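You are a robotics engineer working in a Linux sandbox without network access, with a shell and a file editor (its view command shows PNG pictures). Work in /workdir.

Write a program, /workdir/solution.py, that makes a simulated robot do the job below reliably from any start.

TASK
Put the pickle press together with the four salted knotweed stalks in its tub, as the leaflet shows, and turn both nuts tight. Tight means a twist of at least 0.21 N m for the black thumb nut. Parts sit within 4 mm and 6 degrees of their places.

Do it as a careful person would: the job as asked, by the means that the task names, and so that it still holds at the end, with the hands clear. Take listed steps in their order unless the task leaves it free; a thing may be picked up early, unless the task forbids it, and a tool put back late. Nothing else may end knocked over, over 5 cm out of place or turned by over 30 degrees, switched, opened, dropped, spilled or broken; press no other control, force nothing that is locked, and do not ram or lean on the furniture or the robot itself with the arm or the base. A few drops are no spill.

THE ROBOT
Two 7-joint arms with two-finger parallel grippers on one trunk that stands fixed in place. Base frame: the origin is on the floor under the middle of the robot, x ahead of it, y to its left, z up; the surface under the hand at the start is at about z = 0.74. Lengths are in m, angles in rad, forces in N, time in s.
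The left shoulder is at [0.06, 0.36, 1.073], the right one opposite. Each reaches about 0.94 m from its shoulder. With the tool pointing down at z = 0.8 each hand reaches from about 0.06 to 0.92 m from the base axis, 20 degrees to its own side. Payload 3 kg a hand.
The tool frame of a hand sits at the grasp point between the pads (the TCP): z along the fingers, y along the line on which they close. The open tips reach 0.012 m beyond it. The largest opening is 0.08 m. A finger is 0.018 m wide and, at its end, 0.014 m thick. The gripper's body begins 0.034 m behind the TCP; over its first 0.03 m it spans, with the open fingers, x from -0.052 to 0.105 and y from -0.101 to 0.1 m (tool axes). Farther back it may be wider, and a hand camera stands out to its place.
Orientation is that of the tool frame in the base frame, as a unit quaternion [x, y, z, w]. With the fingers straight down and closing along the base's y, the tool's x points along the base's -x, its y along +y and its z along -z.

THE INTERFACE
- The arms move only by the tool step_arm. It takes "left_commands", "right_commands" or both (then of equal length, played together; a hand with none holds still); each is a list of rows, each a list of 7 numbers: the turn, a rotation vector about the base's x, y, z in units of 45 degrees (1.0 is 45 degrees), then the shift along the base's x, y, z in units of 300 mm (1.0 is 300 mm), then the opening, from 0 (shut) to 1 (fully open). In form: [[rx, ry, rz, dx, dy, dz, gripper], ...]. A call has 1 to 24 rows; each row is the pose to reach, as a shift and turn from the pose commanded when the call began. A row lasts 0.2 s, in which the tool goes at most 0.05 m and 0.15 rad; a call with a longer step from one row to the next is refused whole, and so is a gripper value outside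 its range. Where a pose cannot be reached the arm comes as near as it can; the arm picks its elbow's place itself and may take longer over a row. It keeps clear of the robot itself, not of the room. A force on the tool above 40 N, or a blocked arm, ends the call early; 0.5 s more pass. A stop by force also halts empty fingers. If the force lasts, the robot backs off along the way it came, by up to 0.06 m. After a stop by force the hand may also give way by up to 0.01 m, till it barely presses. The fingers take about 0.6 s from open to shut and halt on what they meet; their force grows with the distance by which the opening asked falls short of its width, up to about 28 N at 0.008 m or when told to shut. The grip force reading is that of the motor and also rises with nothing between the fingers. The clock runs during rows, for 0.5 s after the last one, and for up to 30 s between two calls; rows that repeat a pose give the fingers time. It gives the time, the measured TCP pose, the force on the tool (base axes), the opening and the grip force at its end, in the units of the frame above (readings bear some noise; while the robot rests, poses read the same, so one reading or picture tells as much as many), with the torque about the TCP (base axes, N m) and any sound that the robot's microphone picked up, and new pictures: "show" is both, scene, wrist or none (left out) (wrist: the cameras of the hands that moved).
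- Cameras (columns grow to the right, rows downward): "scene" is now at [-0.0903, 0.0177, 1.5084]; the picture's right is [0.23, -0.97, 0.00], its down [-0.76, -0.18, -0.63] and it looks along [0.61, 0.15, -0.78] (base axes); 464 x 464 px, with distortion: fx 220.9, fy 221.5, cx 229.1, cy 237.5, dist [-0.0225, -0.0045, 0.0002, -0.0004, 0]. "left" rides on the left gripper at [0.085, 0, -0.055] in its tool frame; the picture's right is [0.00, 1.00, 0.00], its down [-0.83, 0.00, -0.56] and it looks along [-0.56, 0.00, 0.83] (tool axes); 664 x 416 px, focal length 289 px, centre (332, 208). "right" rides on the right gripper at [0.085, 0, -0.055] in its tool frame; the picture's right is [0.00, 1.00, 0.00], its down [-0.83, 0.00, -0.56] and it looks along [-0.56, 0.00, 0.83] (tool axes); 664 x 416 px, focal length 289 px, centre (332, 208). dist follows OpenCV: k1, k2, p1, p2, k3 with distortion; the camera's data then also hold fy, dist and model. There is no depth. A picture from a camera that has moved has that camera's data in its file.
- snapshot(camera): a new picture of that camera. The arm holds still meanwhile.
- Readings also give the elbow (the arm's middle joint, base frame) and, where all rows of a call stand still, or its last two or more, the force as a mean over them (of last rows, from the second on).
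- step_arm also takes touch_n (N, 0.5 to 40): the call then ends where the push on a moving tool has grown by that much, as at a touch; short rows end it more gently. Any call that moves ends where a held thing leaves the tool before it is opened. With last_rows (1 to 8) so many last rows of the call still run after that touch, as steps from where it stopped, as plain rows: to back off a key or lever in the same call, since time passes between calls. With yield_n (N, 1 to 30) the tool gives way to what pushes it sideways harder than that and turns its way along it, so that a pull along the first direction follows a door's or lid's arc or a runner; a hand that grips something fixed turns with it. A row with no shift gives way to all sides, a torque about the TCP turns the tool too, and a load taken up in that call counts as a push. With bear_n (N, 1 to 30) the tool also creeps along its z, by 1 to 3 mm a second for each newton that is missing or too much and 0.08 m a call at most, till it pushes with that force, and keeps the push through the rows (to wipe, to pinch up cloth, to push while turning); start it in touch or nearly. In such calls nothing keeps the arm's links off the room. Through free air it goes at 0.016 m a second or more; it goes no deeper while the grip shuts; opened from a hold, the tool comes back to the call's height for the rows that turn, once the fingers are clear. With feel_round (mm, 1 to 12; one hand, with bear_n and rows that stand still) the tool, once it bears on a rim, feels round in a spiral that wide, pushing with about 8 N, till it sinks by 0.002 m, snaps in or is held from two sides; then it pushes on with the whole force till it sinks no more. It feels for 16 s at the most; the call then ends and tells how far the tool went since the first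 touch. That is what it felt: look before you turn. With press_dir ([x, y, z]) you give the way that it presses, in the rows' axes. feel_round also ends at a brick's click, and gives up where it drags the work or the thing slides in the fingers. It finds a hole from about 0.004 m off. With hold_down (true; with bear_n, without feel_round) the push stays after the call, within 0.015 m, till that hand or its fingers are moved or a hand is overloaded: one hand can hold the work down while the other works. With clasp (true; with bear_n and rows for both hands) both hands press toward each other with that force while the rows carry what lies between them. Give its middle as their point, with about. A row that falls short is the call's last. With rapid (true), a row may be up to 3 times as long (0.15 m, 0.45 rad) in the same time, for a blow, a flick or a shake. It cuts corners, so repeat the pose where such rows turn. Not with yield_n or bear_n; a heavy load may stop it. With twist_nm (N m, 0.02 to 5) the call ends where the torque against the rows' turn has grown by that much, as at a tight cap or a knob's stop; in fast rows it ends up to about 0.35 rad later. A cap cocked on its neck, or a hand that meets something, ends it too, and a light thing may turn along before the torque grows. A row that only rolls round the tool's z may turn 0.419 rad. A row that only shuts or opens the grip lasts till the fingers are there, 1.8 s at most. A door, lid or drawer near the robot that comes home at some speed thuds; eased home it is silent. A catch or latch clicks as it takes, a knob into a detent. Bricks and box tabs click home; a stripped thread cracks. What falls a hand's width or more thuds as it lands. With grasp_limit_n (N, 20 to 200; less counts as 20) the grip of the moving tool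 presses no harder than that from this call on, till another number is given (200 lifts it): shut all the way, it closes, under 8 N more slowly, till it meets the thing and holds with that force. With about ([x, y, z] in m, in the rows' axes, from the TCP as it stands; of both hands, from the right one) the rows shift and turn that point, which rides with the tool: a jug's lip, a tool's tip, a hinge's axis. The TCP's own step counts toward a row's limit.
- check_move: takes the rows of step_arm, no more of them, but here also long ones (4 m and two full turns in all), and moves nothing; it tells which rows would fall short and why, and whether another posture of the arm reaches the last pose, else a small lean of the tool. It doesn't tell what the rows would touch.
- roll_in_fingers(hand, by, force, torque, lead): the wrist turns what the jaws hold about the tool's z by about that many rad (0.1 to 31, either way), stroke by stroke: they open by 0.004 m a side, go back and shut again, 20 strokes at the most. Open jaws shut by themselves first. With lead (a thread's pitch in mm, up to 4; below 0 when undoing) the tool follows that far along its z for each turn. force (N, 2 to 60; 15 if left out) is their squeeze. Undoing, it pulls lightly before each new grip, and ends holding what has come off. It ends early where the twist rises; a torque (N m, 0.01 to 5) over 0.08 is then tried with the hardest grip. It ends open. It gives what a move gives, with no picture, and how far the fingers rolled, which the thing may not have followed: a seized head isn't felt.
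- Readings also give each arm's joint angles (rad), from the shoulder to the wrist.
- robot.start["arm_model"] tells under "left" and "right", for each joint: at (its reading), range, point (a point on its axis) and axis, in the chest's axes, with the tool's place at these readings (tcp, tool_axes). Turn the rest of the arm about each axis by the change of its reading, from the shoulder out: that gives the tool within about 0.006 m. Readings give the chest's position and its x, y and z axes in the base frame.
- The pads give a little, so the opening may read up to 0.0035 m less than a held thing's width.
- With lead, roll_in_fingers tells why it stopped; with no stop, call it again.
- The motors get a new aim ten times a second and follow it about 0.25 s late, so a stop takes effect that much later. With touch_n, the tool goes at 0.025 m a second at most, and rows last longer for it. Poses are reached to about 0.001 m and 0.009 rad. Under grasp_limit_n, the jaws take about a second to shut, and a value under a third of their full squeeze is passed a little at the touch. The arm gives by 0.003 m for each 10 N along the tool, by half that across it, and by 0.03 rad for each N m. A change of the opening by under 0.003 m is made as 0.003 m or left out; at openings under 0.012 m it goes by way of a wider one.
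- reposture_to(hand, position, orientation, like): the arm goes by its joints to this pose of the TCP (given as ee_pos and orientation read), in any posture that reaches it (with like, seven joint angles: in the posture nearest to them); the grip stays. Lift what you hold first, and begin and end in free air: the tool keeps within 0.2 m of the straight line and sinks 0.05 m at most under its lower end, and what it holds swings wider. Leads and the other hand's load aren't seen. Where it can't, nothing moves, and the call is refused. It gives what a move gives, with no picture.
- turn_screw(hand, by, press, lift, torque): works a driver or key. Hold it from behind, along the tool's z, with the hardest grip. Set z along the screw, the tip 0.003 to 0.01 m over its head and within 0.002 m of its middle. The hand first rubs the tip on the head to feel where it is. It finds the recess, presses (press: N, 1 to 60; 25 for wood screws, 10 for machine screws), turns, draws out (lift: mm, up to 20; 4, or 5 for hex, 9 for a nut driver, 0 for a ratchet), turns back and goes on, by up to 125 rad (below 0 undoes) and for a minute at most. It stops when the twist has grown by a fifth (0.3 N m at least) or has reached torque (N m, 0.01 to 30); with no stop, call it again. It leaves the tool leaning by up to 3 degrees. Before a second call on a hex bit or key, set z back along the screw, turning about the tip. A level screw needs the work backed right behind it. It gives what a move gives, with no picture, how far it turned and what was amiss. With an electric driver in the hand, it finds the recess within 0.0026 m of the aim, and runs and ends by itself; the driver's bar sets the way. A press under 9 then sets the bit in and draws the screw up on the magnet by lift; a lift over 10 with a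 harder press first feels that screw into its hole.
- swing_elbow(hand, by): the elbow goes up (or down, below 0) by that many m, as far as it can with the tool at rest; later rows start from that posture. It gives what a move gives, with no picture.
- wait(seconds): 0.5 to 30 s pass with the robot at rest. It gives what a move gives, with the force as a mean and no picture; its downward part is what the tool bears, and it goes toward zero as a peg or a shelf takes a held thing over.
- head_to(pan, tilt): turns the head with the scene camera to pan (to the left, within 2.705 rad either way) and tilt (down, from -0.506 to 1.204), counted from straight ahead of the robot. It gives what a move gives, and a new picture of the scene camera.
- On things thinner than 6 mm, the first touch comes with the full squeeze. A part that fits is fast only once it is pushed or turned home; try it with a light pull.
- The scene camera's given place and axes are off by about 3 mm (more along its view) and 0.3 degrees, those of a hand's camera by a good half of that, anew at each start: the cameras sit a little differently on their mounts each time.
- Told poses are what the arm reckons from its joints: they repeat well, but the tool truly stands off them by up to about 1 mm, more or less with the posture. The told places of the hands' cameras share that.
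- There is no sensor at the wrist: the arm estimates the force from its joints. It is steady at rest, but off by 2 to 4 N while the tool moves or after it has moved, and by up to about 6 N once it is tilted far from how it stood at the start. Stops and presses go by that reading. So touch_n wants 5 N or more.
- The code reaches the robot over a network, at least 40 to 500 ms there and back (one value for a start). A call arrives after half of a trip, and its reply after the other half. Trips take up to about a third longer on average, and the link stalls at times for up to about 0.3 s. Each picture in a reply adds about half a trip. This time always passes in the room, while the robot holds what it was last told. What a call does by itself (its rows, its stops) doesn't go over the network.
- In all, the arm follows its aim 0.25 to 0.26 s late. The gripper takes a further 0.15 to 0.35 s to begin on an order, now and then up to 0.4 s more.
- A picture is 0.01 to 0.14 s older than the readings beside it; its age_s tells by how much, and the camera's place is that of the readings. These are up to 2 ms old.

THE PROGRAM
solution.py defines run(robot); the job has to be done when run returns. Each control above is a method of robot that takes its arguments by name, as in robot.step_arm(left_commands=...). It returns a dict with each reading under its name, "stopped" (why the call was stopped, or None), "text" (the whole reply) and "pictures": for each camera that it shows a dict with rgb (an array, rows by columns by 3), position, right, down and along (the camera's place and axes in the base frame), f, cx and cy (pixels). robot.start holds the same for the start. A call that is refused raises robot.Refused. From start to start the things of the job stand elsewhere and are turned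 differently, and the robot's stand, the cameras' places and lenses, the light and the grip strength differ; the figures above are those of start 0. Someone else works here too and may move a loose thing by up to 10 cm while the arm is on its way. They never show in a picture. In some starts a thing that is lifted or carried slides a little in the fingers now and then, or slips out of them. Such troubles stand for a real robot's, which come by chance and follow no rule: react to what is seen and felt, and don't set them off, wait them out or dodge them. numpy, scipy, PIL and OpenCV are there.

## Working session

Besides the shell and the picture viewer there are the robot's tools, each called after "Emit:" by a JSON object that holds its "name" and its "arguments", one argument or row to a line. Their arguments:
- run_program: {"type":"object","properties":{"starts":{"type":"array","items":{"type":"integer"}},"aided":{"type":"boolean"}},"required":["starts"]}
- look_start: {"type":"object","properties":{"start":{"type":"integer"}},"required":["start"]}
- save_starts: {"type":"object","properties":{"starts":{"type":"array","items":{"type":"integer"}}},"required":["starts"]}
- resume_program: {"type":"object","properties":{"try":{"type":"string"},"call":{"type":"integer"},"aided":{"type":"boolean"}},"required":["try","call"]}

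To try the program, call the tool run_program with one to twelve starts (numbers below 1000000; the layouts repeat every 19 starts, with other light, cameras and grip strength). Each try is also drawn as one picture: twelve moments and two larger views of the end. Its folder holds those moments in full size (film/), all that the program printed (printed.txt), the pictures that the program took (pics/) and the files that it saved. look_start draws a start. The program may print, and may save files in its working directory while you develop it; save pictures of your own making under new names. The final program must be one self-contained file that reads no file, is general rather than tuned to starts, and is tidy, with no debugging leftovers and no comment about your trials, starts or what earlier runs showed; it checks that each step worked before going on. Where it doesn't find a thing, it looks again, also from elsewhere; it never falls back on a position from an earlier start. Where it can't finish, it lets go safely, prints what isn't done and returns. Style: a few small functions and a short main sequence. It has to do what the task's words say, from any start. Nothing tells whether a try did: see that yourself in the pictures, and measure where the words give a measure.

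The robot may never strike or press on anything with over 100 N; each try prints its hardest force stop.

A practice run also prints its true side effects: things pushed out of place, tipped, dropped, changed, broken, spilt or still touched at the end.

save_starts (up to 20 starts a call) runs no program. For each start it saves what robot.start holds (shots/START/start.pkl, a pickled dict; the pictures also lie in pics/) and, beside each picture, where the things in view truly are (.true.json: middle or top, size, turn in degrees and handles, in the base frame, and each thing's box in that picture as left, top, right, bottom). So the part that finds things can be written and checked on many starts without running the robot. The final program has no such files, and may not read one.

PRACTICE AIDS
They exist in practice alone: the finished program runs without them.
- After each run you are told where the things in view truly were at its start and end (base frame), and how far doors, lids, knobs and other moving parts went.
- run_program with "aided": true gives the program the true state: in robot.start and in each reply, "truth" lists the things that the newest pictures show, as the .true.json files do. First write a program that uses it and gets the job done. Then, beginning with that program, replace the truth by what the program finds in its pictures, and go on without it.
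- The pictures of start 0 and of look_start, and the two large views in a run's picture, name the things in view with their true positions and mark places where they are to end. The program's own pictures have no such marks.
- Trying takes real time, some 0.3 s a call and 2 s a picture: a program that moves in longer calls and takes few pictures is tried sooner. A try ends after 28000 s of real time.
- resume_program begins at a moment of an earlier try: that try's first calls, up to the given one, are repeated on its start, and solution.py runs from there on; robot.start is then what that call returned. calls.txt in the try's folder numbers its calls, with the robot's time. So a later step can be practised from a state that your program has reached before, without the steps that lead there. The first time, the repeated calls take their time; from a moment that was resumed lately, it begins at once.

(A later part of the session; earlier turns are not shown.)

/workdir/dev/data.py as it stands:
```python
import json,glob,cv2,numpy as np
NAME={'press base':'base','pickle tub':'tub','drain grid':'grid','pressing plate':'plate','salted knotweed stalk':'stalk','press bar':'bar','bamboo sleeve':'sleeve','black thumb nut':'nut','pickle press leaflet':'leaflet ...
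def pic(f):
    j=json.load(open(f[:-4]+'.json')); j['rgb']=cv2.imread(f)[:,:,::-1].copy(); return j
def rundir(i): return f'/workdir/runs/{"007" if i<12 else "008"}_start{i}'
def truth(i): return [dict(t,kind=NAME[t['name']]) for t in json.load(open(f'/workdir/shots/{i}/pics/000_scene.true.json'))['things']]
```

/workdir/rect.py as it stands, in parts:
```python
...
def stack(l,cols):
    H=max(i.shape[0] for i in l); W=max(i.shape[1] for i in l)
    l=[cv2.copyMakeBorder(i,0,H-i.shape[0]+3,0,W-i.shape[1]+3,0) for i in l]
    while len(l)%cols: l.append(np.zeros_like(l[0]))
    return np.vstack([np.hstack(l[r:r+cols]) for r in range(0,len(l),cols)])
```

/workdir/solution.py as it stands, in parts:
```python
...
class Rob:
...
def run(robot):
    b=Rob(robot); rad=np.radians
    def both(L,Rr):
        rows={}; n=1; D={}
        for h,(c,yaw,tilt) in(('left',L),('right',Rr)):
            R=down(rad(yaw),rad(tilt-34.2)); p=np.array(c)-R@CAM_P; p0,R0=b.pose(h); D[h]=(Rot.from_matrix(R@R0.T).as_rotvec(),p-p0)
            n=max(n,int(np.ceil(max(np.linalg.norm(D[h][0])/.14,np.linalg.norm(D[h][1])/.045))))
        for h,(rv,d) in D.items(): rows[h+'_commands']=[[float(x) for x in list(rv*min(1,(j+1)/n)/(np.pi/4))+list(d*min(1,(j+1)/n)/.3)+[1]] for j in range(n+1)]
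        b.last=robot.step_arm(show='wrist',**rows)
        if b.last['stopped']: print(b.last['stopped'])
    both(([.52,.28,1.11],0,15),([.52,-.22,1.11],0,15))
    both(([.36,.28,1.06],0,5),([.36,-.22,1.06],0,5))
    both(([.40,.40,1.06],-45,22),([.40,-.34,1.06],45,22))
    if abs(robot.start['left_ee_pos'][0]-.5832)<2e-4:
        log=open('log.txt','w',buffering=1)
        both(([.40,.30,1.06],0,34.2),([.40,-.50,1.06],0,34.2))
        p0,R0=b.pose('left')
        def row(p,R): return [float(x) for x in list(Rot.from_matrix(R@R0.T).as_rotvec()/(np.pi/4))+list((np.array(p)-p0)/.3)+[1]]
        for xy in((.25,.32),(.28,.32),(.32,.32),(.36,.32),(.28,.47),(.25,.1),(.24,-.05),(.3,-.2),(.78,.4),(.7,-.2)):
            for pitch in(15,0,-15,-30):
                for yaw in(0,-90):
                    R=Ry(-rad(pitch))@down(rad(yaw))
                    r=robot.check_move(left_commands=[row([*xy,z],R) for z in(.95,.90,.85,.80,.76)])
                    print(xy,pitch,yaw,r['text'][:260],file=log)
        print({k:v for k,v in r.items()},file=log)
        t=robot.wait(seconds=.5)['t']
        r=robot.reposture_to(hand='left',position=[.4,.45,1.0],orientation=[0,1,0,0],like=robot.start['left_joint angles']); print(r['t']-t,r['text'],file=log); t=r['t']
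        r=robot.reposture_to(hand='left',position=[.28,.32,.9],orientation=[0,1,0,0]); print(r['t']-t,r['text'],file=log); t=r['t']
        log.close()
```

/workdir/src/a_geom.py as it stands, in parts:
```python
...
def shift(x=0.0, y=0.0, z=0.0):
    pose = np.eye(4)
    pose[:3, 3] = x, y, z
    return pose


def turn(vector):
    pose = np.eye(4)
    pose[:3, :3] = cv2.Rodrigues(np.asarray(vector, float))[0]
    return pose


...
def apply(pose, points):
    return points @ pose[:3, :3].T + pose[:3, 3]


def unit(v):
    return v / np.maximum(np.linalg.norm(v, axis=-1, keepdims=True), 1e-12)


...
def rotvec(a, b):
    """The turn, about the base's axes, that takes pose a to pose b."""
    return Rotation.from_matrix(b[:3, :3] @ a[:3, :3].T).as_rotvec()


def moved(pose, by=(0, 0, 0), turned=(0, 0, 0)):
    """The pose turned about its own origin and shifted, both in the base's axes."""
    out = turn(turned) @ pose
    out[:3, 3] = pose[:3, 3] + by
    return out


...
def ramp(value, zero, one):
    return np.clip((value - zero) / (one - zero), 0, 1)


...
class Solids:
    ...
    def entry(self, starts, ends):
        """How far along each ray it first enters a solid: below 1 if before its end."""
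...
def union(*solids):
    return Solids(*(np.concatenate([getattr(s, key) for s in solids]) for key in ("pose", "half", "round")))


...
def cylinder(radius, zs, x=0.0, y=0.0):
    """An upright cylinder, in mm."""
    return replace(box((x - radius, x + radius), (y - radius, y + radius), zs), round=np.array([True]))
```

View /workdir/v/s0.png

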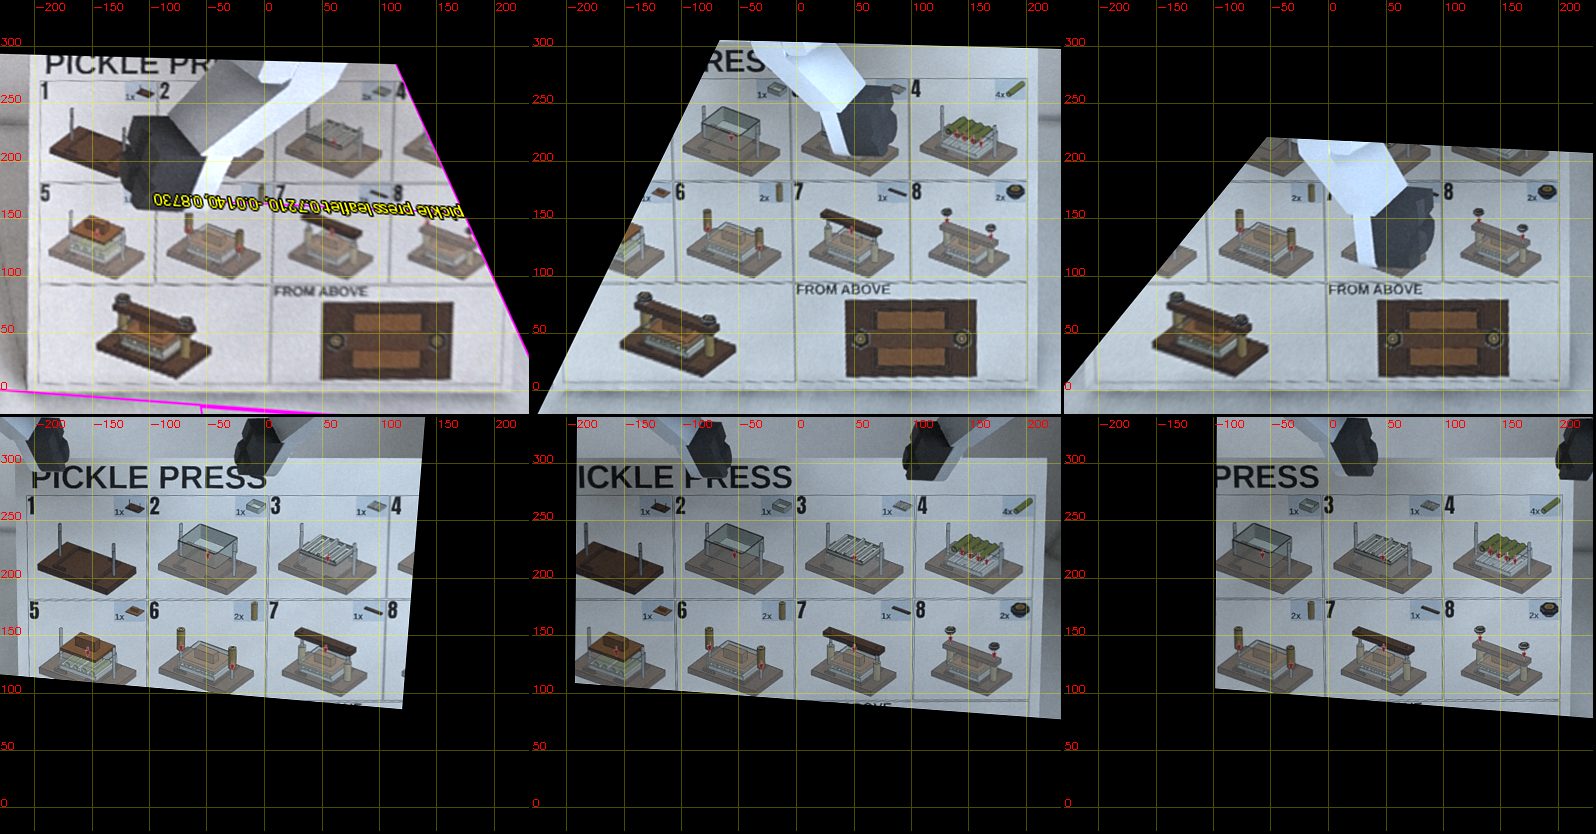

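```bash
cd /workdir && cat > src/b_models.py <<'E'


# ---------------------------------------------------------------- models (sizes in mm)

def line(a, b, count):
    """Samples along an edge: a point and the edge's direction in each row."""
    a, b = np.array(a) * MM, np.array(b) * MM
    share = 0.04 + 0.92 * (np.arange(count)[:, None] + 0.5) / count
    return np.hstack([a + share * (b - a), np.tile(unit(b - a), (count, 1))])


def rectangle(xs, ys, z, counts=(14, 14)):
    return np.vstack([line((xs[0], y, z), (xs[1], y, z), counts[0]) for y in ys]
                     + [line((x, ys[0], z), (x, ys[1], z), counts[1]) for x in xs])


def ring(radius, z, x=0.0, count=16, lobe=0.0):
    def at(a):
        r = radius + lobe * np.cos(6 * a)
        return np.stack([x + r * np.cos(a), r * np.sin(a), np.full(count, z)], 1) * MM
    a = np.arange(count) * 2 * np.pi / count
    return np.hstack([at(a), unit(at(a + 1e-3) - at(a - 1e-3))])


def carried(pose, edges):
    return np.hstack([apply(pose, edges[:, :3]), edges[:, 3:] @ pose[:3, :3].T])


def pattern(inside, outside):
    """Points (mm) that should and should not have a thing's colour, with their weights."""
    return np.vstack([np.c_[np.array(points) * MM, np.full(len(points), sign / len(points))]
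                      for points, sign in ((inside, 1), (outside, -1))])


def border(hx, hy, z, x=0.0):
    nx, ny = (int(np.clip(h / 7, 2, 7)) for h in (hx, hy))
    return rectangle((x - hx, x + hx), both(hy), z, (nx, ny))[:, :3] / MM


def patch(hx, hy, z, edge=4.0):
    return pattern(border(hx - edge, hy - edge, z), border(hx + edge, hy + edge, z))


def disc(inner, outer, levels):
    return pattern(*(np.vstack([ring(r, z, count=8)[:, :3] / MM for z in levels]) for r in (inner, outer)))


def wood(red, yellow, light):
    return ramp(red, 0.03, 0.09)


def pine(red, yellow, light):
    return ramp(yellow, 0.07, 0.15) * ramp(red, 0.09, 0.05)


def green(red, yellow, light):
    return ramp(red, -0.12, -0.22) * ramp(red + 0.55 * yellow, 0.06, 0.02)


def bamboo(red, yellow, light):
    return ramp(red, -0.01, -0.06) * ramp(yellow, 0.2, 0.3) * ramp(red + 0.55 * yellow, 0.02, 0.06)


def glass(red, yellow, light):
    return np.clip(-red / 0.05, -0.5, 1.5) * ramp(yellow, 0.3, 0.2) * ramp(light, -1.4, -1.0)


def white(red, yellow, light):
    return np.clip(light, -1, 0.7) / 0.5 - 3 * np.abs(yellow)


def black(red, yellow, light):
    return np.clip(-light, -0.7, 1.6) / 0.7 * ramp(np.abs(red), 0.12, 0.06) - 2 * np.maximum(yellow, 0)


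@dataclass(eq=False)
class Model:
    name: str
    solids: Solids
    edges: np.ndarray
    cue: object = None                 # how well a colour suits it
    stances: tuple = ()                # (pose on a level top, colour pattern, yaws to try)
    tubes: tuple = ()                  # (x, radius, bottom, top) of cylinders whose outlines show
    clear: bool = False                # can be seen through
    size: float = 0.05                 # the half size that its distance is judged by


def yaws(span, step):
    return np.arange(0, span, step) * DEG


LYING = turn(90 * DEG * Y)
LEAN = shift(z=5 * MM) @ turn(58.4 * DEG * X)
ROD_X, ROD_TOP, BASE_TOP = 83, 115.5, 19.5
SIDES = tuple(itertools.product((-1, 1), repeat=2))

BASE = Model(
    "base",
    union(box(both(107), both(64.8), (0, BASE_TOP)),
          *(box((s * 61.3, s * 66.1), both(56.2), (BASE_TOP, 27)) for s in (-1, 1)),
          *(box((s * 30, s * 61.3), (t * 51.2, t * 56.2), (BASE_TOP, 27)) for s, t in SIDES),
          *(cylinder(4, (BASE_TOP, ROD_TOP), s * ROD_X) for s in (-1, 1))),
    np.vstack([rectangle(both(106.7), both(64.6), z, (22, 16)) for z in (0, 19.4)]
              + [line((s * x, -50, 27.2), (s * x, 50, 27.2), 8) for s in (-1, 1) for x in (61.3, 66.1)]
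              + [line((s * 32, t * y, 27.2), (s * 60, t * y, 27.2), 3) for s, t in SIDES for y in (51.2, 56.2)]
              + [ring(3.8, 115.1, s * ROD_X, 8) for s in (-1, 1)]),
    wood, ((shift(), patch(107, 65, 14, 5), yaws(180, 4)),),
    tubes=tuple((s * ROD_X, 3.8, 25, 113) for s in (-1, 1)), size=0.08)

TUB = Model(
    "tub",
    union(box(both(60), both(50), (0, 3.8)),
          *(box((s * 57.2, s * 60), both(50), (0, 45)) for s in (-1, 1)),
          *(box(both(60), (s * 47.2, s * 50), (0, 45)) for s in (-1, 1))),
    np.vstack([rectangle(both(59.1), both(48.8), 45.1, (18, 18)), rectangle(both(57.7), both(48.1), 0)]),
    glass, ((shift(), patch(62, 52, 22, 8), yaws(180, 5)),), clear=True)

GRID = Model(
    "grid",
    union(box(both(55.4), both(44.1), (0, 4.1)), box(both(3.3), both(42.2), (0, 19)),
          *(box((s * a, s * b), both(44.1), (0, 11.9)) for s in (-1, 1) for a, b in ((22.7, 29.2), (48.8, 55.4))),
          *(box(both(55.4), (s * 40.9, s * 44.1), (0, 11.9)) for s in (-1, 1))),
    np.vstack([rectangle(both(55.3), both(44), 11.9), rectangle(both(3.3), both(42.2), 19, (1, 10))]
              + [line((s * x, -38, 11.9), (s * x, 38, 11.9), 8) for s in (-1, 1) for x in (22.7, 29.2, 48.8)]
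              + [line((s * a, t * 40.9, 11.9), (s * (a + 17), t * 40.9, 11.9), 3) for s, t in SIDES for a in (4, 30)]
              + [rectangle((x - 1.9, x + 1.9), both(30), 4.1, (1, 5)) for x in (-39, -13, 13, 39)]),
    white, ((shift(), pattern([(x, y, 12) for x in (-52, -26, 0, 26, 52) for y in (-36, -18, 0, 18, 36)]
                              + [(x, y, 12) for x in (-39, -13, 13, 39) for y in both(42)],
                              [(x, y, 4) for x in (-39, -13, 13, 39) for y in (-26, -13, 0, 13, 26)]
                              + list(border(60, 49, 4))), yaws(180, 4)),))

PLATE = Model(
    "plate",
    union(box(both(55.5), both(45), (0, 7.6)), box(both(29.6), both(12), (0, 35))),
    np.vstack([rectangle(both(55.4), both(45), z) for z in (0, 7.4)] + [rectangle(both(29.4), both(11.9), 34.8, (10, 4))]),
    wood, ((shift(), patch(55.5, 45, 6), yaws(180, 5)),))

BAR = Model(
    "bar", box(both(99.8), both(15.8), (0, 15.8)),
    np.vstack([rectangle(both(99.7), both(15.7), z, (26, 6)) for z in (0, 15.7)]
              + [ring(4.6, 15.7, s * ROD_X) for s in (-1, 1)]),
    wood, ((shift(), patch(100, 16, 10, 5), yaws(180, 3)),))

SLEEVE = Model(
    "sleeve", cylinder(10.3, both(30.5)),
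    np.vstack([ring(r, z) for r in (10.3, 4.3) for z in both(30.4)]),
    bamboo, ((shift(z=30.7 * MM), disc(5, 17, (12, 30, 48)), (0,)),
             (shift(z=10.3 * MM) @ LYING, patch(30.5, 10.3, 10, 4.5), yaws(180, 10))),
    tubes=((0, 10.3, -29, 29),), size=0.02)

STALK = Model(
    "stalk", cylinder(8.3, both(36.8)),
    np.vstack([ring(r, z) for r in (8.2, 3.7) for z in both(36.7)]),
    green, ((shift(z=8.4 * MM) @ LYING, patch(37, 9, 8.4), yaws(180, 7.5)),),
    tubes=((0, 8.2, -35, 35),), size=0.025)

NUT = Model(
    "nut", union(cylinder(15, (7.9, 16.8)), cylinder(9.3, (0, 7.9))),
    np.vstack([ring(15.9, z, 0, 36, 0.9) for z in (7.9, 15.7)] + [ring(r, z) for r, z in ((3.9, 17), (8.3, 17), (9.3, 0))]),
    black, ((shift(), disc(12, 22, (14,)), (0,)),), size=0.015)

BOARD = Model(
    "pickling board",
    union(box(both(150), both(125), (0, 9)),
          *(box((x - 3, x + 3), (y - 6, y + 6), (9, 17)) for x in (53, 97) for y in range(-1, 112, 28))),
    np.vstack([rectangle(both(150), both(125), z, (24, 24)) for z in (0, 8)]),
    pine, ((shift(), patch(150, 125, 8, 6), yaws(180, 3) - np.pi),), size=0.1)

TRAY = Model(
    "fittings board",
    union(box(both(65), both(125), (0, 9)), *(cylinder(4, (9, 26), -30, y) for y in (35, 90))),
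    np.vstack([rectangle(both(64.5), both(124.5), z, (14, 24)) for z in (0, 8.5)]),
    pine, ((shift(), patch(65, 125, 8, 6), yaws(180, 3) - np.pi),), size=0.1)

LEAFLET = Model(
    "leaflet",
    union(box(both(210), (-5, 310), (-4, 0)).at(LEAN), box(both(210), (60, 195), (0, 90))),
    carried(LEAN, np.vstack([rectangle(both(210), (0, 305), 0, (20, 20)), rectangle((43, 156.6), (10.7, 79.4), 0)])),
    wood, ((shift(), pattern(*(apply(LEAN, np.array([(x, y, 0) for x, y in points]) * MM) / MM for points in (
        [(x, y) for x in (55, 100, 145) for y in (20, 70)] + [(-135, 45), (-70, 20)]
        + [(x + dx, 115) for x in (-152, -50, 50, 152) for dx in (-28, 28)],
        [(x, y) for x in (-180, -25, 30, 170) for y in (20, 70)] + [(x, 115) for x in (-101, 0, 101)]))),
        yaws(84, 3) - 132 * DEG),), size=0.1)

PADS = Model(
    "pads", box(both(1), both(1), both(1)),
    np.vstack([line((a[0], s * a[1], a[2]), (b[0], s * b[1], b[2]), 8) for s in (-1, 1) for a, b in (
        ((8.8, 40, 9.05), (8.8, 48.5, 9.05)), ((8.8, 48.75, 9), (8.8, 48.75, -5.5)),
        ((8, 47.6, -6), (-8.5, 48, -5.7)), ((-8.8, 47.5, -5.7), (-8.8, 40.5, -5.7)))]), size=0.2)


def fingers(opening):
    """Both fingers in the tool's frame."""
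    a = opening / 2 / MM
    return union(*(box(both(hx), (s * (a + inner), s * (a + outer)), zs) for s in (-1, 1) for hx, inner, outer, zs in (
        (9, 0, 14.3, (-6, 12)), (9.5, 5, 18.5, (-12, -6)), (10, 9, 22.5, (-18, -12)), (10.5, 10, 27, (-36, -18)))))
E
cat > src/c_vision.py <<'E'


# ---------------------------------------------------------------- seeing

MOUNT = shift(0.085, 0, -0.055) @ turn(-np.arctan2(85, 125) * Y) @ turn(90 * DEG * Z)
CELL = 3 * MM


@dataclass(eq=False)
class Thing:
    model: Model
    pose: np.ndarray
    spread: np.ndarray                 # covariance of its shift and turn, in the base's axes
    match: float = 0.0                 # the share of its edges that the pictures showed

    @property
    def solids(self):
        return self.model.solids.at(self.pose)


def spread_of(shifts, turns, axes=np.eye(4)):
    """A covariance from deviations in mm and degrees, along the axes of a pose."""
    deviations = np.r_[np.ones(3) * shifts * MM, np.ones(3) * turns * DEG]
    rotate = np.kron(np.eye(2), axes[:3, :3])
    return rotate @ np.diag(deviations ** 2) @ rotate.T


def sample(image, pixels):
    flat = pixels.reshape(-1, pixels.shape[-2], 2).astype(np.float32)
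    out = cv2.remap(image, flat, None, cv2.INTER_LINEAR, borderMode=cv2.BORDER_REPLICATE)
    return out.reshape(pixels.shape[:-1] + image.shape[2:])


def balanced(rgb):
    """Redness, yellowness and lightness, measured from the prevailing grey of the table."""
    log = np.log(cv2.GaussianBlur(rgb, (0, 0), 1.0) + 4)
    colour = log @ np.array([[1, 0, 1 / 3], [-1.55, 1, 1 / 3], [0.55, -1, 1 / 3]], np.float32)
    some = colour[::4, ::4].reshape(-1, 3)
    grey = np.array([0, 0.03, np.percentile(some[:, 2], 65)])
    for width in (0.12, 0.08, 0.06, 0.05, 0.05):
        weight = np.exp(-0.5 * (((some - grey) / (0.6 * width, width, 0.4)) ** 2).sum(1))
        grey = weight @ some / weight.sum()
    return np.moveaxis(colour - grey.astype(np.float32), -1, 0)


class View:
    """A picture of a hand camera that truly sits at `mount` on its tool."""

    def __init__(self, picture, opening, mount):
        told = shift(*picture["position"])
        told[:3, :3] = Rotation.from_matrix(np.array([picture[k] for k in ("right", "down", "along")]).T).as_matrix()
        self.tool = told @ inv(MOUNT)
        self.pose = self.tool @ mount
        self.eye = self.pose[:3, 3]
        self.focus, self.centre = picture["f"], np.array([picture["cx"], picture["cy"]])
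        self.fingers = fingers(opening).at(self.tool)
        rgb = np.asarray(picture["rgb"], np.float32)
        self.shape = np.array(rgb.shape[1::-1])
        self.colour = balanced(rgb)
        self.image = cv2.GaussianBlur(rgb, (0, 0), 0.7)

    def project(self, points):
        local = (points - self.eye) @ self.pose[:3, :3]
        return self.centre + self.focus * local[..., :2] / np.maximum(local[..., 2:], 1e-3)

    def holds(self, pixels, margin=4):
        return ((pixels > margin) & (pixels < self.shape - margin)).all(-1)

    def free(self, solids):
        """A mask of the pixels that neither the fingers nor these boxes cover."""
        mask = np.ones(self.shape[::-1], np.float32)
        corners = np.array(list(itertools.product((-1, 1), repeat=3)))
        covers = union(self.fingers, *solids)
        for pose, half in zip(covers.pose, covers.half):
            pixels = self.project(apply(pose, corners * (half + 1.5 * MM)))
            cv2.fillConvexPoly(mask, cv2.convexHull(np.clip(pixels, -2e4, 2e4).astype(np.int32)), 0)
        return mask

    def contrast(self, points, directions, reach):
        """How sharply the colour changes across each edge sample, at half pixels to either side."""
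        pixels = self.project(points)
        along = unit(self.project(points + 0.1 * MM * directions) - pixels)
        across = along[:, ::-1] * (1, -1)
        steps = np.arange(-reach - 1, reach + 1.1, 0.5)
        spots = pixels[:, None] + steps[:, None] * across[:, None] + np.arange(-2, 3)[:, None, None, None] * along[:, None]
        profile = sample(self.image, spots).mean(0)
        change = (profile[:, 2:] - profile[:, :-2]) / (profile.mean((1, 2), keepdims=True) + 20)
        light = change.mean(2)
        return across, steps[1:-1], np.sqrt(light ** 2 + 4 * ((change - light[..., None]) ** 2).sum(2))


def visible_edges(model, pose, view, others):
    """The model's edge samples, in its own frame, that this view should show."""
    eye = apply(inv(pose), view.eye) / MM
    edges = [model.edges]
    for x, radius, bottom, top in model.tubes:
        toward = np.arctan2(eye[1], eye[0] - x)
        for a in toward + np.array([-1, 1]) * np.arccos(min(1, radius / np.hypot(eye[0] - x, eye[1]))):
            at = x + radius * np.cos(a), radius * np.sin(a)
            edges.append(line((*at, bottom), (*at, top), 16))
    edges = np.vstack(edges)
    world = carried(pose, edges)
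    sight = unit(world[:, :3] - view.eye)
    keep = view.holds(view.project(world[:, :3])) & (np.abs((sight * world[:, 3:]).sum(1)) < 0.95)
    if keep.any():
        covers = union(view.fingers, *others, *([] if model.clear else [model.solids.at(pose)]))
        keep[keep] = covers.entry(view.eye, world[keep, :3]) >= 1
    return edges[keep]


def strongest(view, edges, reach):
    """For each edge sample: the way across it, and the offset and strength of the likeliest edge there."""
    across, steps, change = view.contrast(edges[:, :3], edges[:, 3:], reach)
    peak = (change[:, 1:-1] >= change[:, :-2]) & (change[:, 1:-1] > change[:, 2:])
    merit = peak * np.sqrt(change[:, 1:-1]) * np.exp(-(steps[1:-1] / reach) ** 2)
    best = merit.argmax(1) + 1
    a, b, c = (change[np.arange(len(best)), best + k] for k in (-1, 0, 1))
    offset = steps[best] + 0.25 * np.clip((a - c) / np.minimum(a - 2 * b + c, -1e-9), -1, 1)
    return across, offset, peak.any(1) * ramp(b, 0.01, 0.04)


def pull(thing, pose, view, edges, reach):
    """What one view tells of the pose: normal equations, eased for the view's own errors."""
    world = carried(pose, edges)
    points = world[:, :3]
    across, offset, strength = strongest(view, world, reach)
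    nudged = view.project(points + 1e-5 * np.eye(3)[:, None]) - view.project(points)
    slope = (nudged * across).sum(2).T / 1e-5
    slope = np.hstack([slope, np.cross(points - pose[:3, 3], slope)])
    weighted = slope.T * strength / (1 + (offset / (0.3 * reach)) ** 2) ** 2
    sight = pose[:3, 3] - view.eye
    blur = 0.25 * MM / thing.model.size
    error = spread_of(0.15 + 2 * np.linalg.norm(sight), blur / DEG)
    error[:3, :3] += blur ** 2 * np.outer(sight, sight)
    ease = np.linalg.inv(np.eye(6) + weighted @ slope @ error)
    return ease @ weighted @ slope, ease @ weighted @ offset


def coarse(thing, seen):
    """The pose within the thing's spread whose edges lie best on those of the views."""
    tables = []
    for view, edges in seen:
        world = carried(thing.pose, edges)
        across, steps, change = view.contrast(world[:, :3], world[:, 3:], 30)
        merit = cv2.GaussianBlur(np.sqrt(np.minimum(change, 0.2)), (13, 1), 2.0)
        tables.append((view, world[:, :3], across, merit))
    random = np.random.default_rng(0)
    root = np.linalg.cholesky(thing.spread + 1e-12 * np.eye(6))
    kept = np.zeros((1, 6))
    for width, keep in ((1.2, 12), (0.5, 8), (0.25, 4), (0.12, 1)):
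        tried = np.vstack([kept, kept[random.integers(len(kept), size=300)] + width * random.normal(size=(300, 6))])
        change = tried @ root.T
        turns = Rotation.from_rotvec(change[:, 3:]).as_matrix().transpose(0, 2, 1)
        merits = []
        for view, points, across, merit in tables:
            shifted = (points - thing.pose[:3, 3]) @ turns + thing.pose[:3, 3] + change[:, None, :3]
            offset = ((view.project(shifted) - view.project(points)) * across).sum(2)
            merits.append(merit[np.arange(len(points)), np.clip(np.rint(2 * offset) + 61, 0, 122).astype(int)])
        kept = tried[np.argsort(0.002 * (tried ** 2).sum(1) - np.hstack(merits).mean(1))[:keep]]
    change = root @ kept[0]
    return moved(thing.pose, change[:3], change[3:])


def fit(thing, views, others):
    """The thing with its pose drawn onto the edges in the views, as far as its spread allows."""
    def seen_from(pose):
        pairs = [(view, visible_edges(thing.model, pose, view, others)) for view in views]
        return [(view, edges) for view, edges in pairs if len(edges) >= 12]

    seen = seen_from(thing.pose)
    pose = coarse(thing, seen) if seen else thing.pose
    seen = seen_from(pose)
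    if not seen:
        return replace(thing, match=np.nan)
    trust = np.linalg.inv(thing.spread)
    for reach in (5, 4, 3, 3, 2.5, 2.5):
        pulls = [pull(thing, pose, view, edges, reach) for view, edges in seen]
        strayed = np.r_[pose[:3, 3] - thing.pose[:3, 3], rotvec(thing.pose, pose)]
        spread = np.linalg.inv(trust + sum(p[0] for p in pulls))
        change = spread @ (sum(p[1] for p in pulls) - trust @ strayed)
        pose = moved(pose, change[:3], change[3:])
    found = [strongest(view, carried(pose, edges), 3) for view, edges in seen]
    match = np.concatenate([strength * ramp(np.abs(offset), 2, 1) for _, offset, strength in found]).mean()
    return Thing(thing.model, pose, (spread + spread.T) / 2, match)


def spots(model, views, masked, level, area):
    """Where, and turned how, the model's colour patterns show in the views: the best first."""
    xs, ys = (np.arange(low - 0.2, high + 0.2, CELL) for low, high in area)
    cells = np.stack(np.meshgrid(xs, ys, [level], indexing="ij"), -1)[:, :, 0]
    cues = [(view, np.dstack([model.cue(*view.colour) * free, free]))
            for view in views for free in [np.pad(view.free(masked)[2:-2, 2:-2], 2)]]

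    @lru_cache(None)
    def plan(z):
        total = sum(sample(cue, view.project(cells + z * Z)) for view, cue in cues)
        return np.dstack([total[..., 0] / np.maximum(total[..., 1], 0.5), np.minimum(total[..., 1], 1)])

    rim = int(0.2 / CELL)
    found = []
    for stance, marks, turns in model.stances:
        scores = []
        for yaw in turns:
            sums = np.zeros((2, len(xs) - 2 * rim, len(ys) - 2 * rim, 2), np.float32)
            for (x, y, z), weight in zip(apply(turn(yaw * Z), marks[:, :3]), marks[:, 3]):
                i, j = np.clip(np.rint(np.array([x, y]) / CELL).astype(int) + rim, 0, 2 * rim)
                sums[int(weight < 0)] += np.float32(abs(weight)) * plan(round(z, 3))[i:i + sums.shape[1], j:j + sums.shape[2]]
            means = sums[..., 0] / np.maximum(sums[..., 1], 0.01)
            scores.append((means[0] - means[1]) * ramp(sums[..., 1].min(0), 0.3, 0.8))
        scores = np.array(scores)
        best = scores.max(0)
        for i, j in np.argwhere((best == cv2.dilate(best, np.ones((9, 9)))) & (best > 0.2)):
            where = shift(*cells[i + rim, j + rim]) @ turn(turns[scores[:, i, j].argmax()] * Z)
            found.append((best[i, j], where @ stance))
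    return sorted(found, key=lambda spot: -spot[0])
E
cat > dev/build.py <<'E'
import glob
def source(upto='z'): return ''.join(open(f).read() for f in sorted(glob.glob('/workdir/src/*.py')) if f.split('/')[-1][0]<=upto)
if __name__=='__main__':
    s=source(); open('/workdir/solution.py','w').write(s); print(len(s.split('\n')),'lines')
E
cat > dev/t_spots.py <<'E'
import sys,time; sys.path[:0]=['dev','.']
from data import *; from build import source
exec(source('c'))
M=dict(leaflet=LEAFLET,board=BOARD,tray=TRAY,base=BASE,tub=TUB,grid=GRID,plate=PLATE,bar=BAR,stalk=STALK,sleeve=SLEEVE,nut=NUT)
for i in range(19):
    views=[View(pic(f'{rundir(i)}/pics/{n}_{h}.png'),.08,MOUNT) for n in('000','001','002') for h in('left','right')]
    tr=truth(i); masked=[]; t0=time.time(); o=[]
    for k,m in M.items():
        sp=spots(m,views,masked,TABLE+(0 if k in('leaflet','board','tray','base') else .0045),((.2,.9),(-.6,.6)))
        T=[t for t in tr if t['kind']==k]; good=[]; bad=0
        for s,p in sp[:12]:
            c=apply(p,np.array([0,.0965,0])) if k=='leaflet' else p[:3,3]
            d=[np.hypot(*(c[:2]-t['centre'][:2])) for t in T]
            if d and min(d)<.015: good.append(f'{s:.2f}/{min(d)*1e3:.0f}'); T.pop(int(np.argmin(d)))
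            else: bad=max(bad,s)
        o.append(f"{k} {' '.join(good)}{' MISS'*len(T)} ({bad:.2f})")
        if k=='leaflet' and sp: masked=[LEAFLET.solids.at(sp[0][1])]
    print(i,f'{time.time()-t0:.1f}s',' | '.join(o))
E
python3 dev/t_spots.py
```

```text
0 2.9s leaflet 0.56/9 (0.56) | board 0.65/4 (0.46) | tray 0.78/1 (0.55) | base 0.78/2 (0.46) | tub 0.77/4 (0.73) | grid 1.71/4 (1.30) | plate 0.78/2 (0.42) | bar 0.93/3 (0.63) | stalk 1.00/7 0.99/6 0.89/6 0.54/6 (0.26) | sleeve 0.88/1 0.77/2 (0.79) | nut 1.40/1 MISS (1.34)
1 2.7s leaflet 0.63/1 (0.67) | board 0.40/4 (0.49) | tray 0.95/4 (0.59) | base  MISS (0.37) | tub 0.83/7 (0.42) | grid 0.66/1 (0.79) | plate  MISS (0.38) | bar 0.91/1 (0.52) | stalk 0.86/4 0.82/5 0.78/7 0.69/4 (0.54) | sleeve 0.83/4 0.77/3 (0.98) | nut 1.10/3 0.97/1 (1.40)
2 2.8s leaflet 0.66/3 (0.59) | board 0.70/2 (0.50) | tray 0.98/3 (0.72) | base 0.78/2 (0.50) | tub 0.85/9 (0.55) | grid 1.28/4 (0.96) | plate 0.76/1 (0.49) | bar 0.96/0 (0.74) | stalk 1.00/1 0.94/3 0.90/1 0.87/3 (0.32) | sleeve 0.86/1 0.77/4 (0.98) | nut 1.40/1 1.32/2 (1.16)
3 2.7s leaflet 0.65/3 (0.67) | board  MISS (0.45) | tray 0.89/0 (0.56) | base 0.85/1 (0.53) | tub 0.61/13 (0.42) | grid  MISS (0.69) | plate  MISS (0.48) | bar 0.99/1 (0.73) | stalk 0.97/3 0.94/0 0.90/4 MISS (0.32) | sleeve 0.83/3 0.81/4 (0.95) | nut 1.60/3 1.46/1 (1.69)
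4 2.8s leaflet 0.66/2 (0.68) | board 0.56/3 (0.43) | tray 0.89/3 (0.54) | base 0.79/5 (0.48) | tub 0.44/11 (0.34) | grid  MISS (0.65) | plate  MISS (0.54) | bar 0.74/5 (0.65) | stalk 1.00/2 0.92/5 MISS MISS (0.25) | sleeve 0.78/3 0.73/6 (0.84) | nut 1.30/5 MISS (1.69)
5 2.8s leaflet 0.61/2 (0.54) | board 0.81/4 (0.53) | tray 1.00/6 (1.00) | base 0.81/2 (0.46) | tub 0.98/9 (0.56) | grid 0.82/5 (0.66) | plate 0.74/2 (0.49) | bar 0.91/5 (0.55) | stalk 0.91/3 0.80/3 0.78/4 0.70/5 (0.47) | sleeve 0.80/2 0.77/4 (0.97) | nut 1.28/4 MISS (1.11)
6 2.8s leaflet 0.70/2 (0.56) | board 0.59/5 (0.46) | tray 0.98/3 (0.58) | base 0.83/2 (0.43) | tub 0.84/7 (0.42) | grid 1.55/2 (1.27) | plate 0.81/2 (0.49) | bar 0.92/5 (0.72) | stalk 0.98/4 0.87/2 0.86/0 0.82/1 (0.27) | sleeve 0.79/8 0.79/1 (0.78) | nut 1.37/1 MISS (1.45)
7 2.8s leaflet 0.67/4 (0.57) | board 0.66/6 (0.46) | tray 0.99/1 (0.56) | base 0.75/1 (0.45) | tub 0.77/6 (0.67) | grid 1.50/7 (1.16) | plate 0.89/6 (0.43) | bar 0.95/3 (0.73) | stalk 1.00/6 0.87/6 0.81/2 0.75/4 (0.32) | sleeve 0.81/6 0.79/5 (0.80) | nut 1.48/1 1.25/1 (1.19)
8 2.9s leaflet 0.70/4 (0.51) | board 0.69/3 (0.44) | tray 0.91/4 (0.57) | base 0.84/2 (0.43) | tub 1.08/6 (0.37) | grid 1.10/0 (0.94) | plate 0.94/1 (0.49) | bar 0.93/3 (0.64) | stalk 0.96/4 0.88/4 0.88/2 0.84/5 (0.52) | sleeve 0.77/2 0.75/3 (0.76) | nut 1.44/1 1.29/2 (1.17)
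9 2.8s leaflet 0.73/0 (0.54) | board 0.74/4 (0.51) | tray 0.99/1 (0.69) | base 0.73/4 (0.46) | tub 0.74/7 (0.40) | grid 1.48/4 (1.16) | plate 0.81/3 (0.49) | bar 0.87/4 (0.70) | stalk 0.99/4 0.91/3 0.90/2 0.77/2 (0.67) | sleeve 0.79/7 0.77/4 (0.81) | nut 1.84/3 MISS (1.37)
10 2.8s leaflet 0.63/1 (0.57) | board 0.58/1 (0.40) | tray 0.67/6 (0.59) | base 0.75/0 (0.49) | tub 1.28/5 (0.49) | grid 1.13/3 (0.82) | plate 0.80/2 (0.53) | bar 0.70/4 (0.54) | stalk 0.92/1 0.79/2 0.71/2 0.67/1 (0.26) | sleeve 0.72/2 0.71/1 (0.76) | nut  MISS MISS (1.63)
11 2.7s leaflet 0.66/4 (0.44) | board 0.75/6 (0.43) | tray 0.93/3 (0.54) | base 0.76/2 (0.42) | tub 0.89/14 (0.97) | grid 1.06/1 (0.79) | plate 0.81/4 (0.44) | bar 0.95/2 (0.52) | stalk 0.96/3 0.92/6 0.80/6 0.71/4 (0.33) | sleeve 0.75/4 0.71/9 (0.76) | nut 1.38/2 1.23/2 (0.83)
12 2.8s leaflet 0.69/4 (0.71) | board  MISS (0.47) | tray 0.94/5 (0.58) | base 0.80/1 (0.56) | tub 0.85/4 (0.58) | grid  MISS (0.76) | plate  MISS (0.51) | bar 0.89/3 (0.51) | stalk 0.94/1 0.90/4 MISS MISS (0.26) | sleeve 0.83/1 0.80/4 (0.84) | nut 1.55/4 1.31/2 (1.65)
13 2.9s leaflet 0.60/1 (0.56) | board 0.82/6 (0.51) | tray 1.00/1 (0.60) | base 0.93/3 (0.45) | tub 1.18/2 (0.39) | grid 1.21/1 (0.90) | plate 0.67/6 (0.51) | bar 0.94/1 (0.72) | stalk 0.96/4 0.75/6 0.74/6 0.67/4 (0.62) | sleeve 0.88/5 0.84/6 (0.99) | nut 1.38/1 1.22/3 (1.21)
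14 2.8s leaflet 0.66/3 (0.47) | board 0.66/1 (0.46) | tray 0.93/6 (0.58) | base 0.82/1 (0.45) | tub 0.98/7 (1.06) | grid 1.20/0 (0.96) | plate 0.75/2 (0.51) | bar 0.72/3 (0.56) | stalk 0.93/4 0.86/1 0.86/1 0.81/2 (0.26) | sleeve 0.98/6 0.79/2 (0.73) | nut 1.29/3 MISS (0.99)
15 2.8s leaflet 0.58/2 (0.58) | board 0.57/2 (0.46) | tray 0.91/4 (0.65) | base  MISS (0.36) | tub 1.31/1 (0.46) | grid 1.42/4 (1.00) | plate 0.41/4 (0.38) | bar 0.91/5 (0.68) | stalk 0.97/4 0.95/5 0.93/4 0.92/4 (0.64) | sleeve 0.82/4 0.74/3 (0.93) | nut 0.88/5 MISS (1.51)
16 2.9s leaflet 0.64/4 (0.63) | board 0.75/1 (0.46) | tray 0.76/2 (0.62) | base 0.87/0 (0.48) | tub 0.93/2 (0.46) | grid 1.70/1 (1.17) | plate 0.76/1 (0.50) | bar 0.87/3 (0.67) | stalk 0.88/1 0.86/2 0.81/1 0.80/1 (0.25) | sleeve 0.82/4 0.70/7 (0.82) | nut 1.70/1 MISS (1.31)
17 2.8s leaflet 0.60/5 (0.62) | board 0.47/8 (0.46) | tray 0.81/3 (0.59) | base 0.90/3 (0.46) | tub 0.87/2 (0.50) | grid  MISS (0.64) | plate 0.47/11 (0.50) | bar 0.91/2 (0.70) | stalk 0.90/4 0.88/5 0.58/3 MISS (0.54) | sleeve 0.79/4 0.75/3 (0.83) | nut 1.72/0 0.98/1 (1.20)
18 2.8s leaflet 0.64/5 (0.51) | board 0.71/4 (0.47) | tray 1.00/1 (0.57) | base 0.94/1 (0.44) | tub 1.18/6 (0.37) | grid 1.01/4 (0.77) | plate 0.73/4 (0.49) | bar 0.91/2 (0.61) | stalk 0.95/4 0.94/4 0.81/4 0.78/4 (0.29) | sleeve 0.85/6 0.74/1 (0.78) | nut 1.39/1 MISS (1.18)
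```

```bash
cd /workdir && cat > dev/t_map.py <<'E'
import sys,time; sys.path[:0]=['dev','.']
from data import *; from build import source
exec(source('c'))
rows=[]
for i in map(int,sys.argv[2:]):
    m=globals()[sys.argv[1]]
    views=[View(pic(f'{rundir(i)}/pics/{n}_{h}.png'),.08,MOUNT) for n in('000','001','002') for h in('left','right')]
    L=[t for t in truth(i) if t['kind']=='leaflet'][0]; P=shift(*L['centre'][:2],.74)@turn([0,0,L['yaw']*DEG])@shift(0,-.0965,0)
    masked=[] if m is LEAFLET else [LEAFLET.solids.at(P)]
    xs,ys=np.arange(.9,.15,-.002),np.arange(.6,-.6,-.002); cells=np.stack(np.meshgrid(xs,ys,[.757],indexing='ij'),-1)[:,:,0]
    tot=sum(sample(np.dstack([v.image,m.cue(*v.colour),np.ones_like(f)])[...,[0,1,2,4]]*f[...,None],v.project(cells)) for v in views for f in[np.pad(v.free(masked)[2:-2,2:-2],2)])
    cue=sum(sample(m.cue(*v.colour)*f,v.project(cells)) for v in views for f in[np.pad(v.free(masked)[2:-2,2:-2],2)])/np.maximum(tot[...,3],.5)
    im=np.clip(tot[...,2::-1]/np.maximum(tot[...,3:],.5)*1.2,0,255).astype(np.uint8).copy()
    for s,p in spots(m,views,masked,TABLE+(0 if m is LEAFLET else .0045),((.2,.9),(-.6,.6)))[:8]:
        u=(int((.6-p[1,3])/.002),int((.9-p[0,3])/.002)); cv2.circle(im,u,10,(0,0,255)); cv2.putText(im,f'{s:.2f}',(u[0]+10,u[1]),0,.4,(0,255,255))
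    rows.append(np.hstack([im,np.repeat(np.clip(100+cue*80,0,255).astype(np.uint8)[...,None],3,2)]))
cv2.imwrite('v/s0.png',np.vstack(rows))
E
python3 dev/t_map.py NUT 0 10 15
```

```text
(no output)
```

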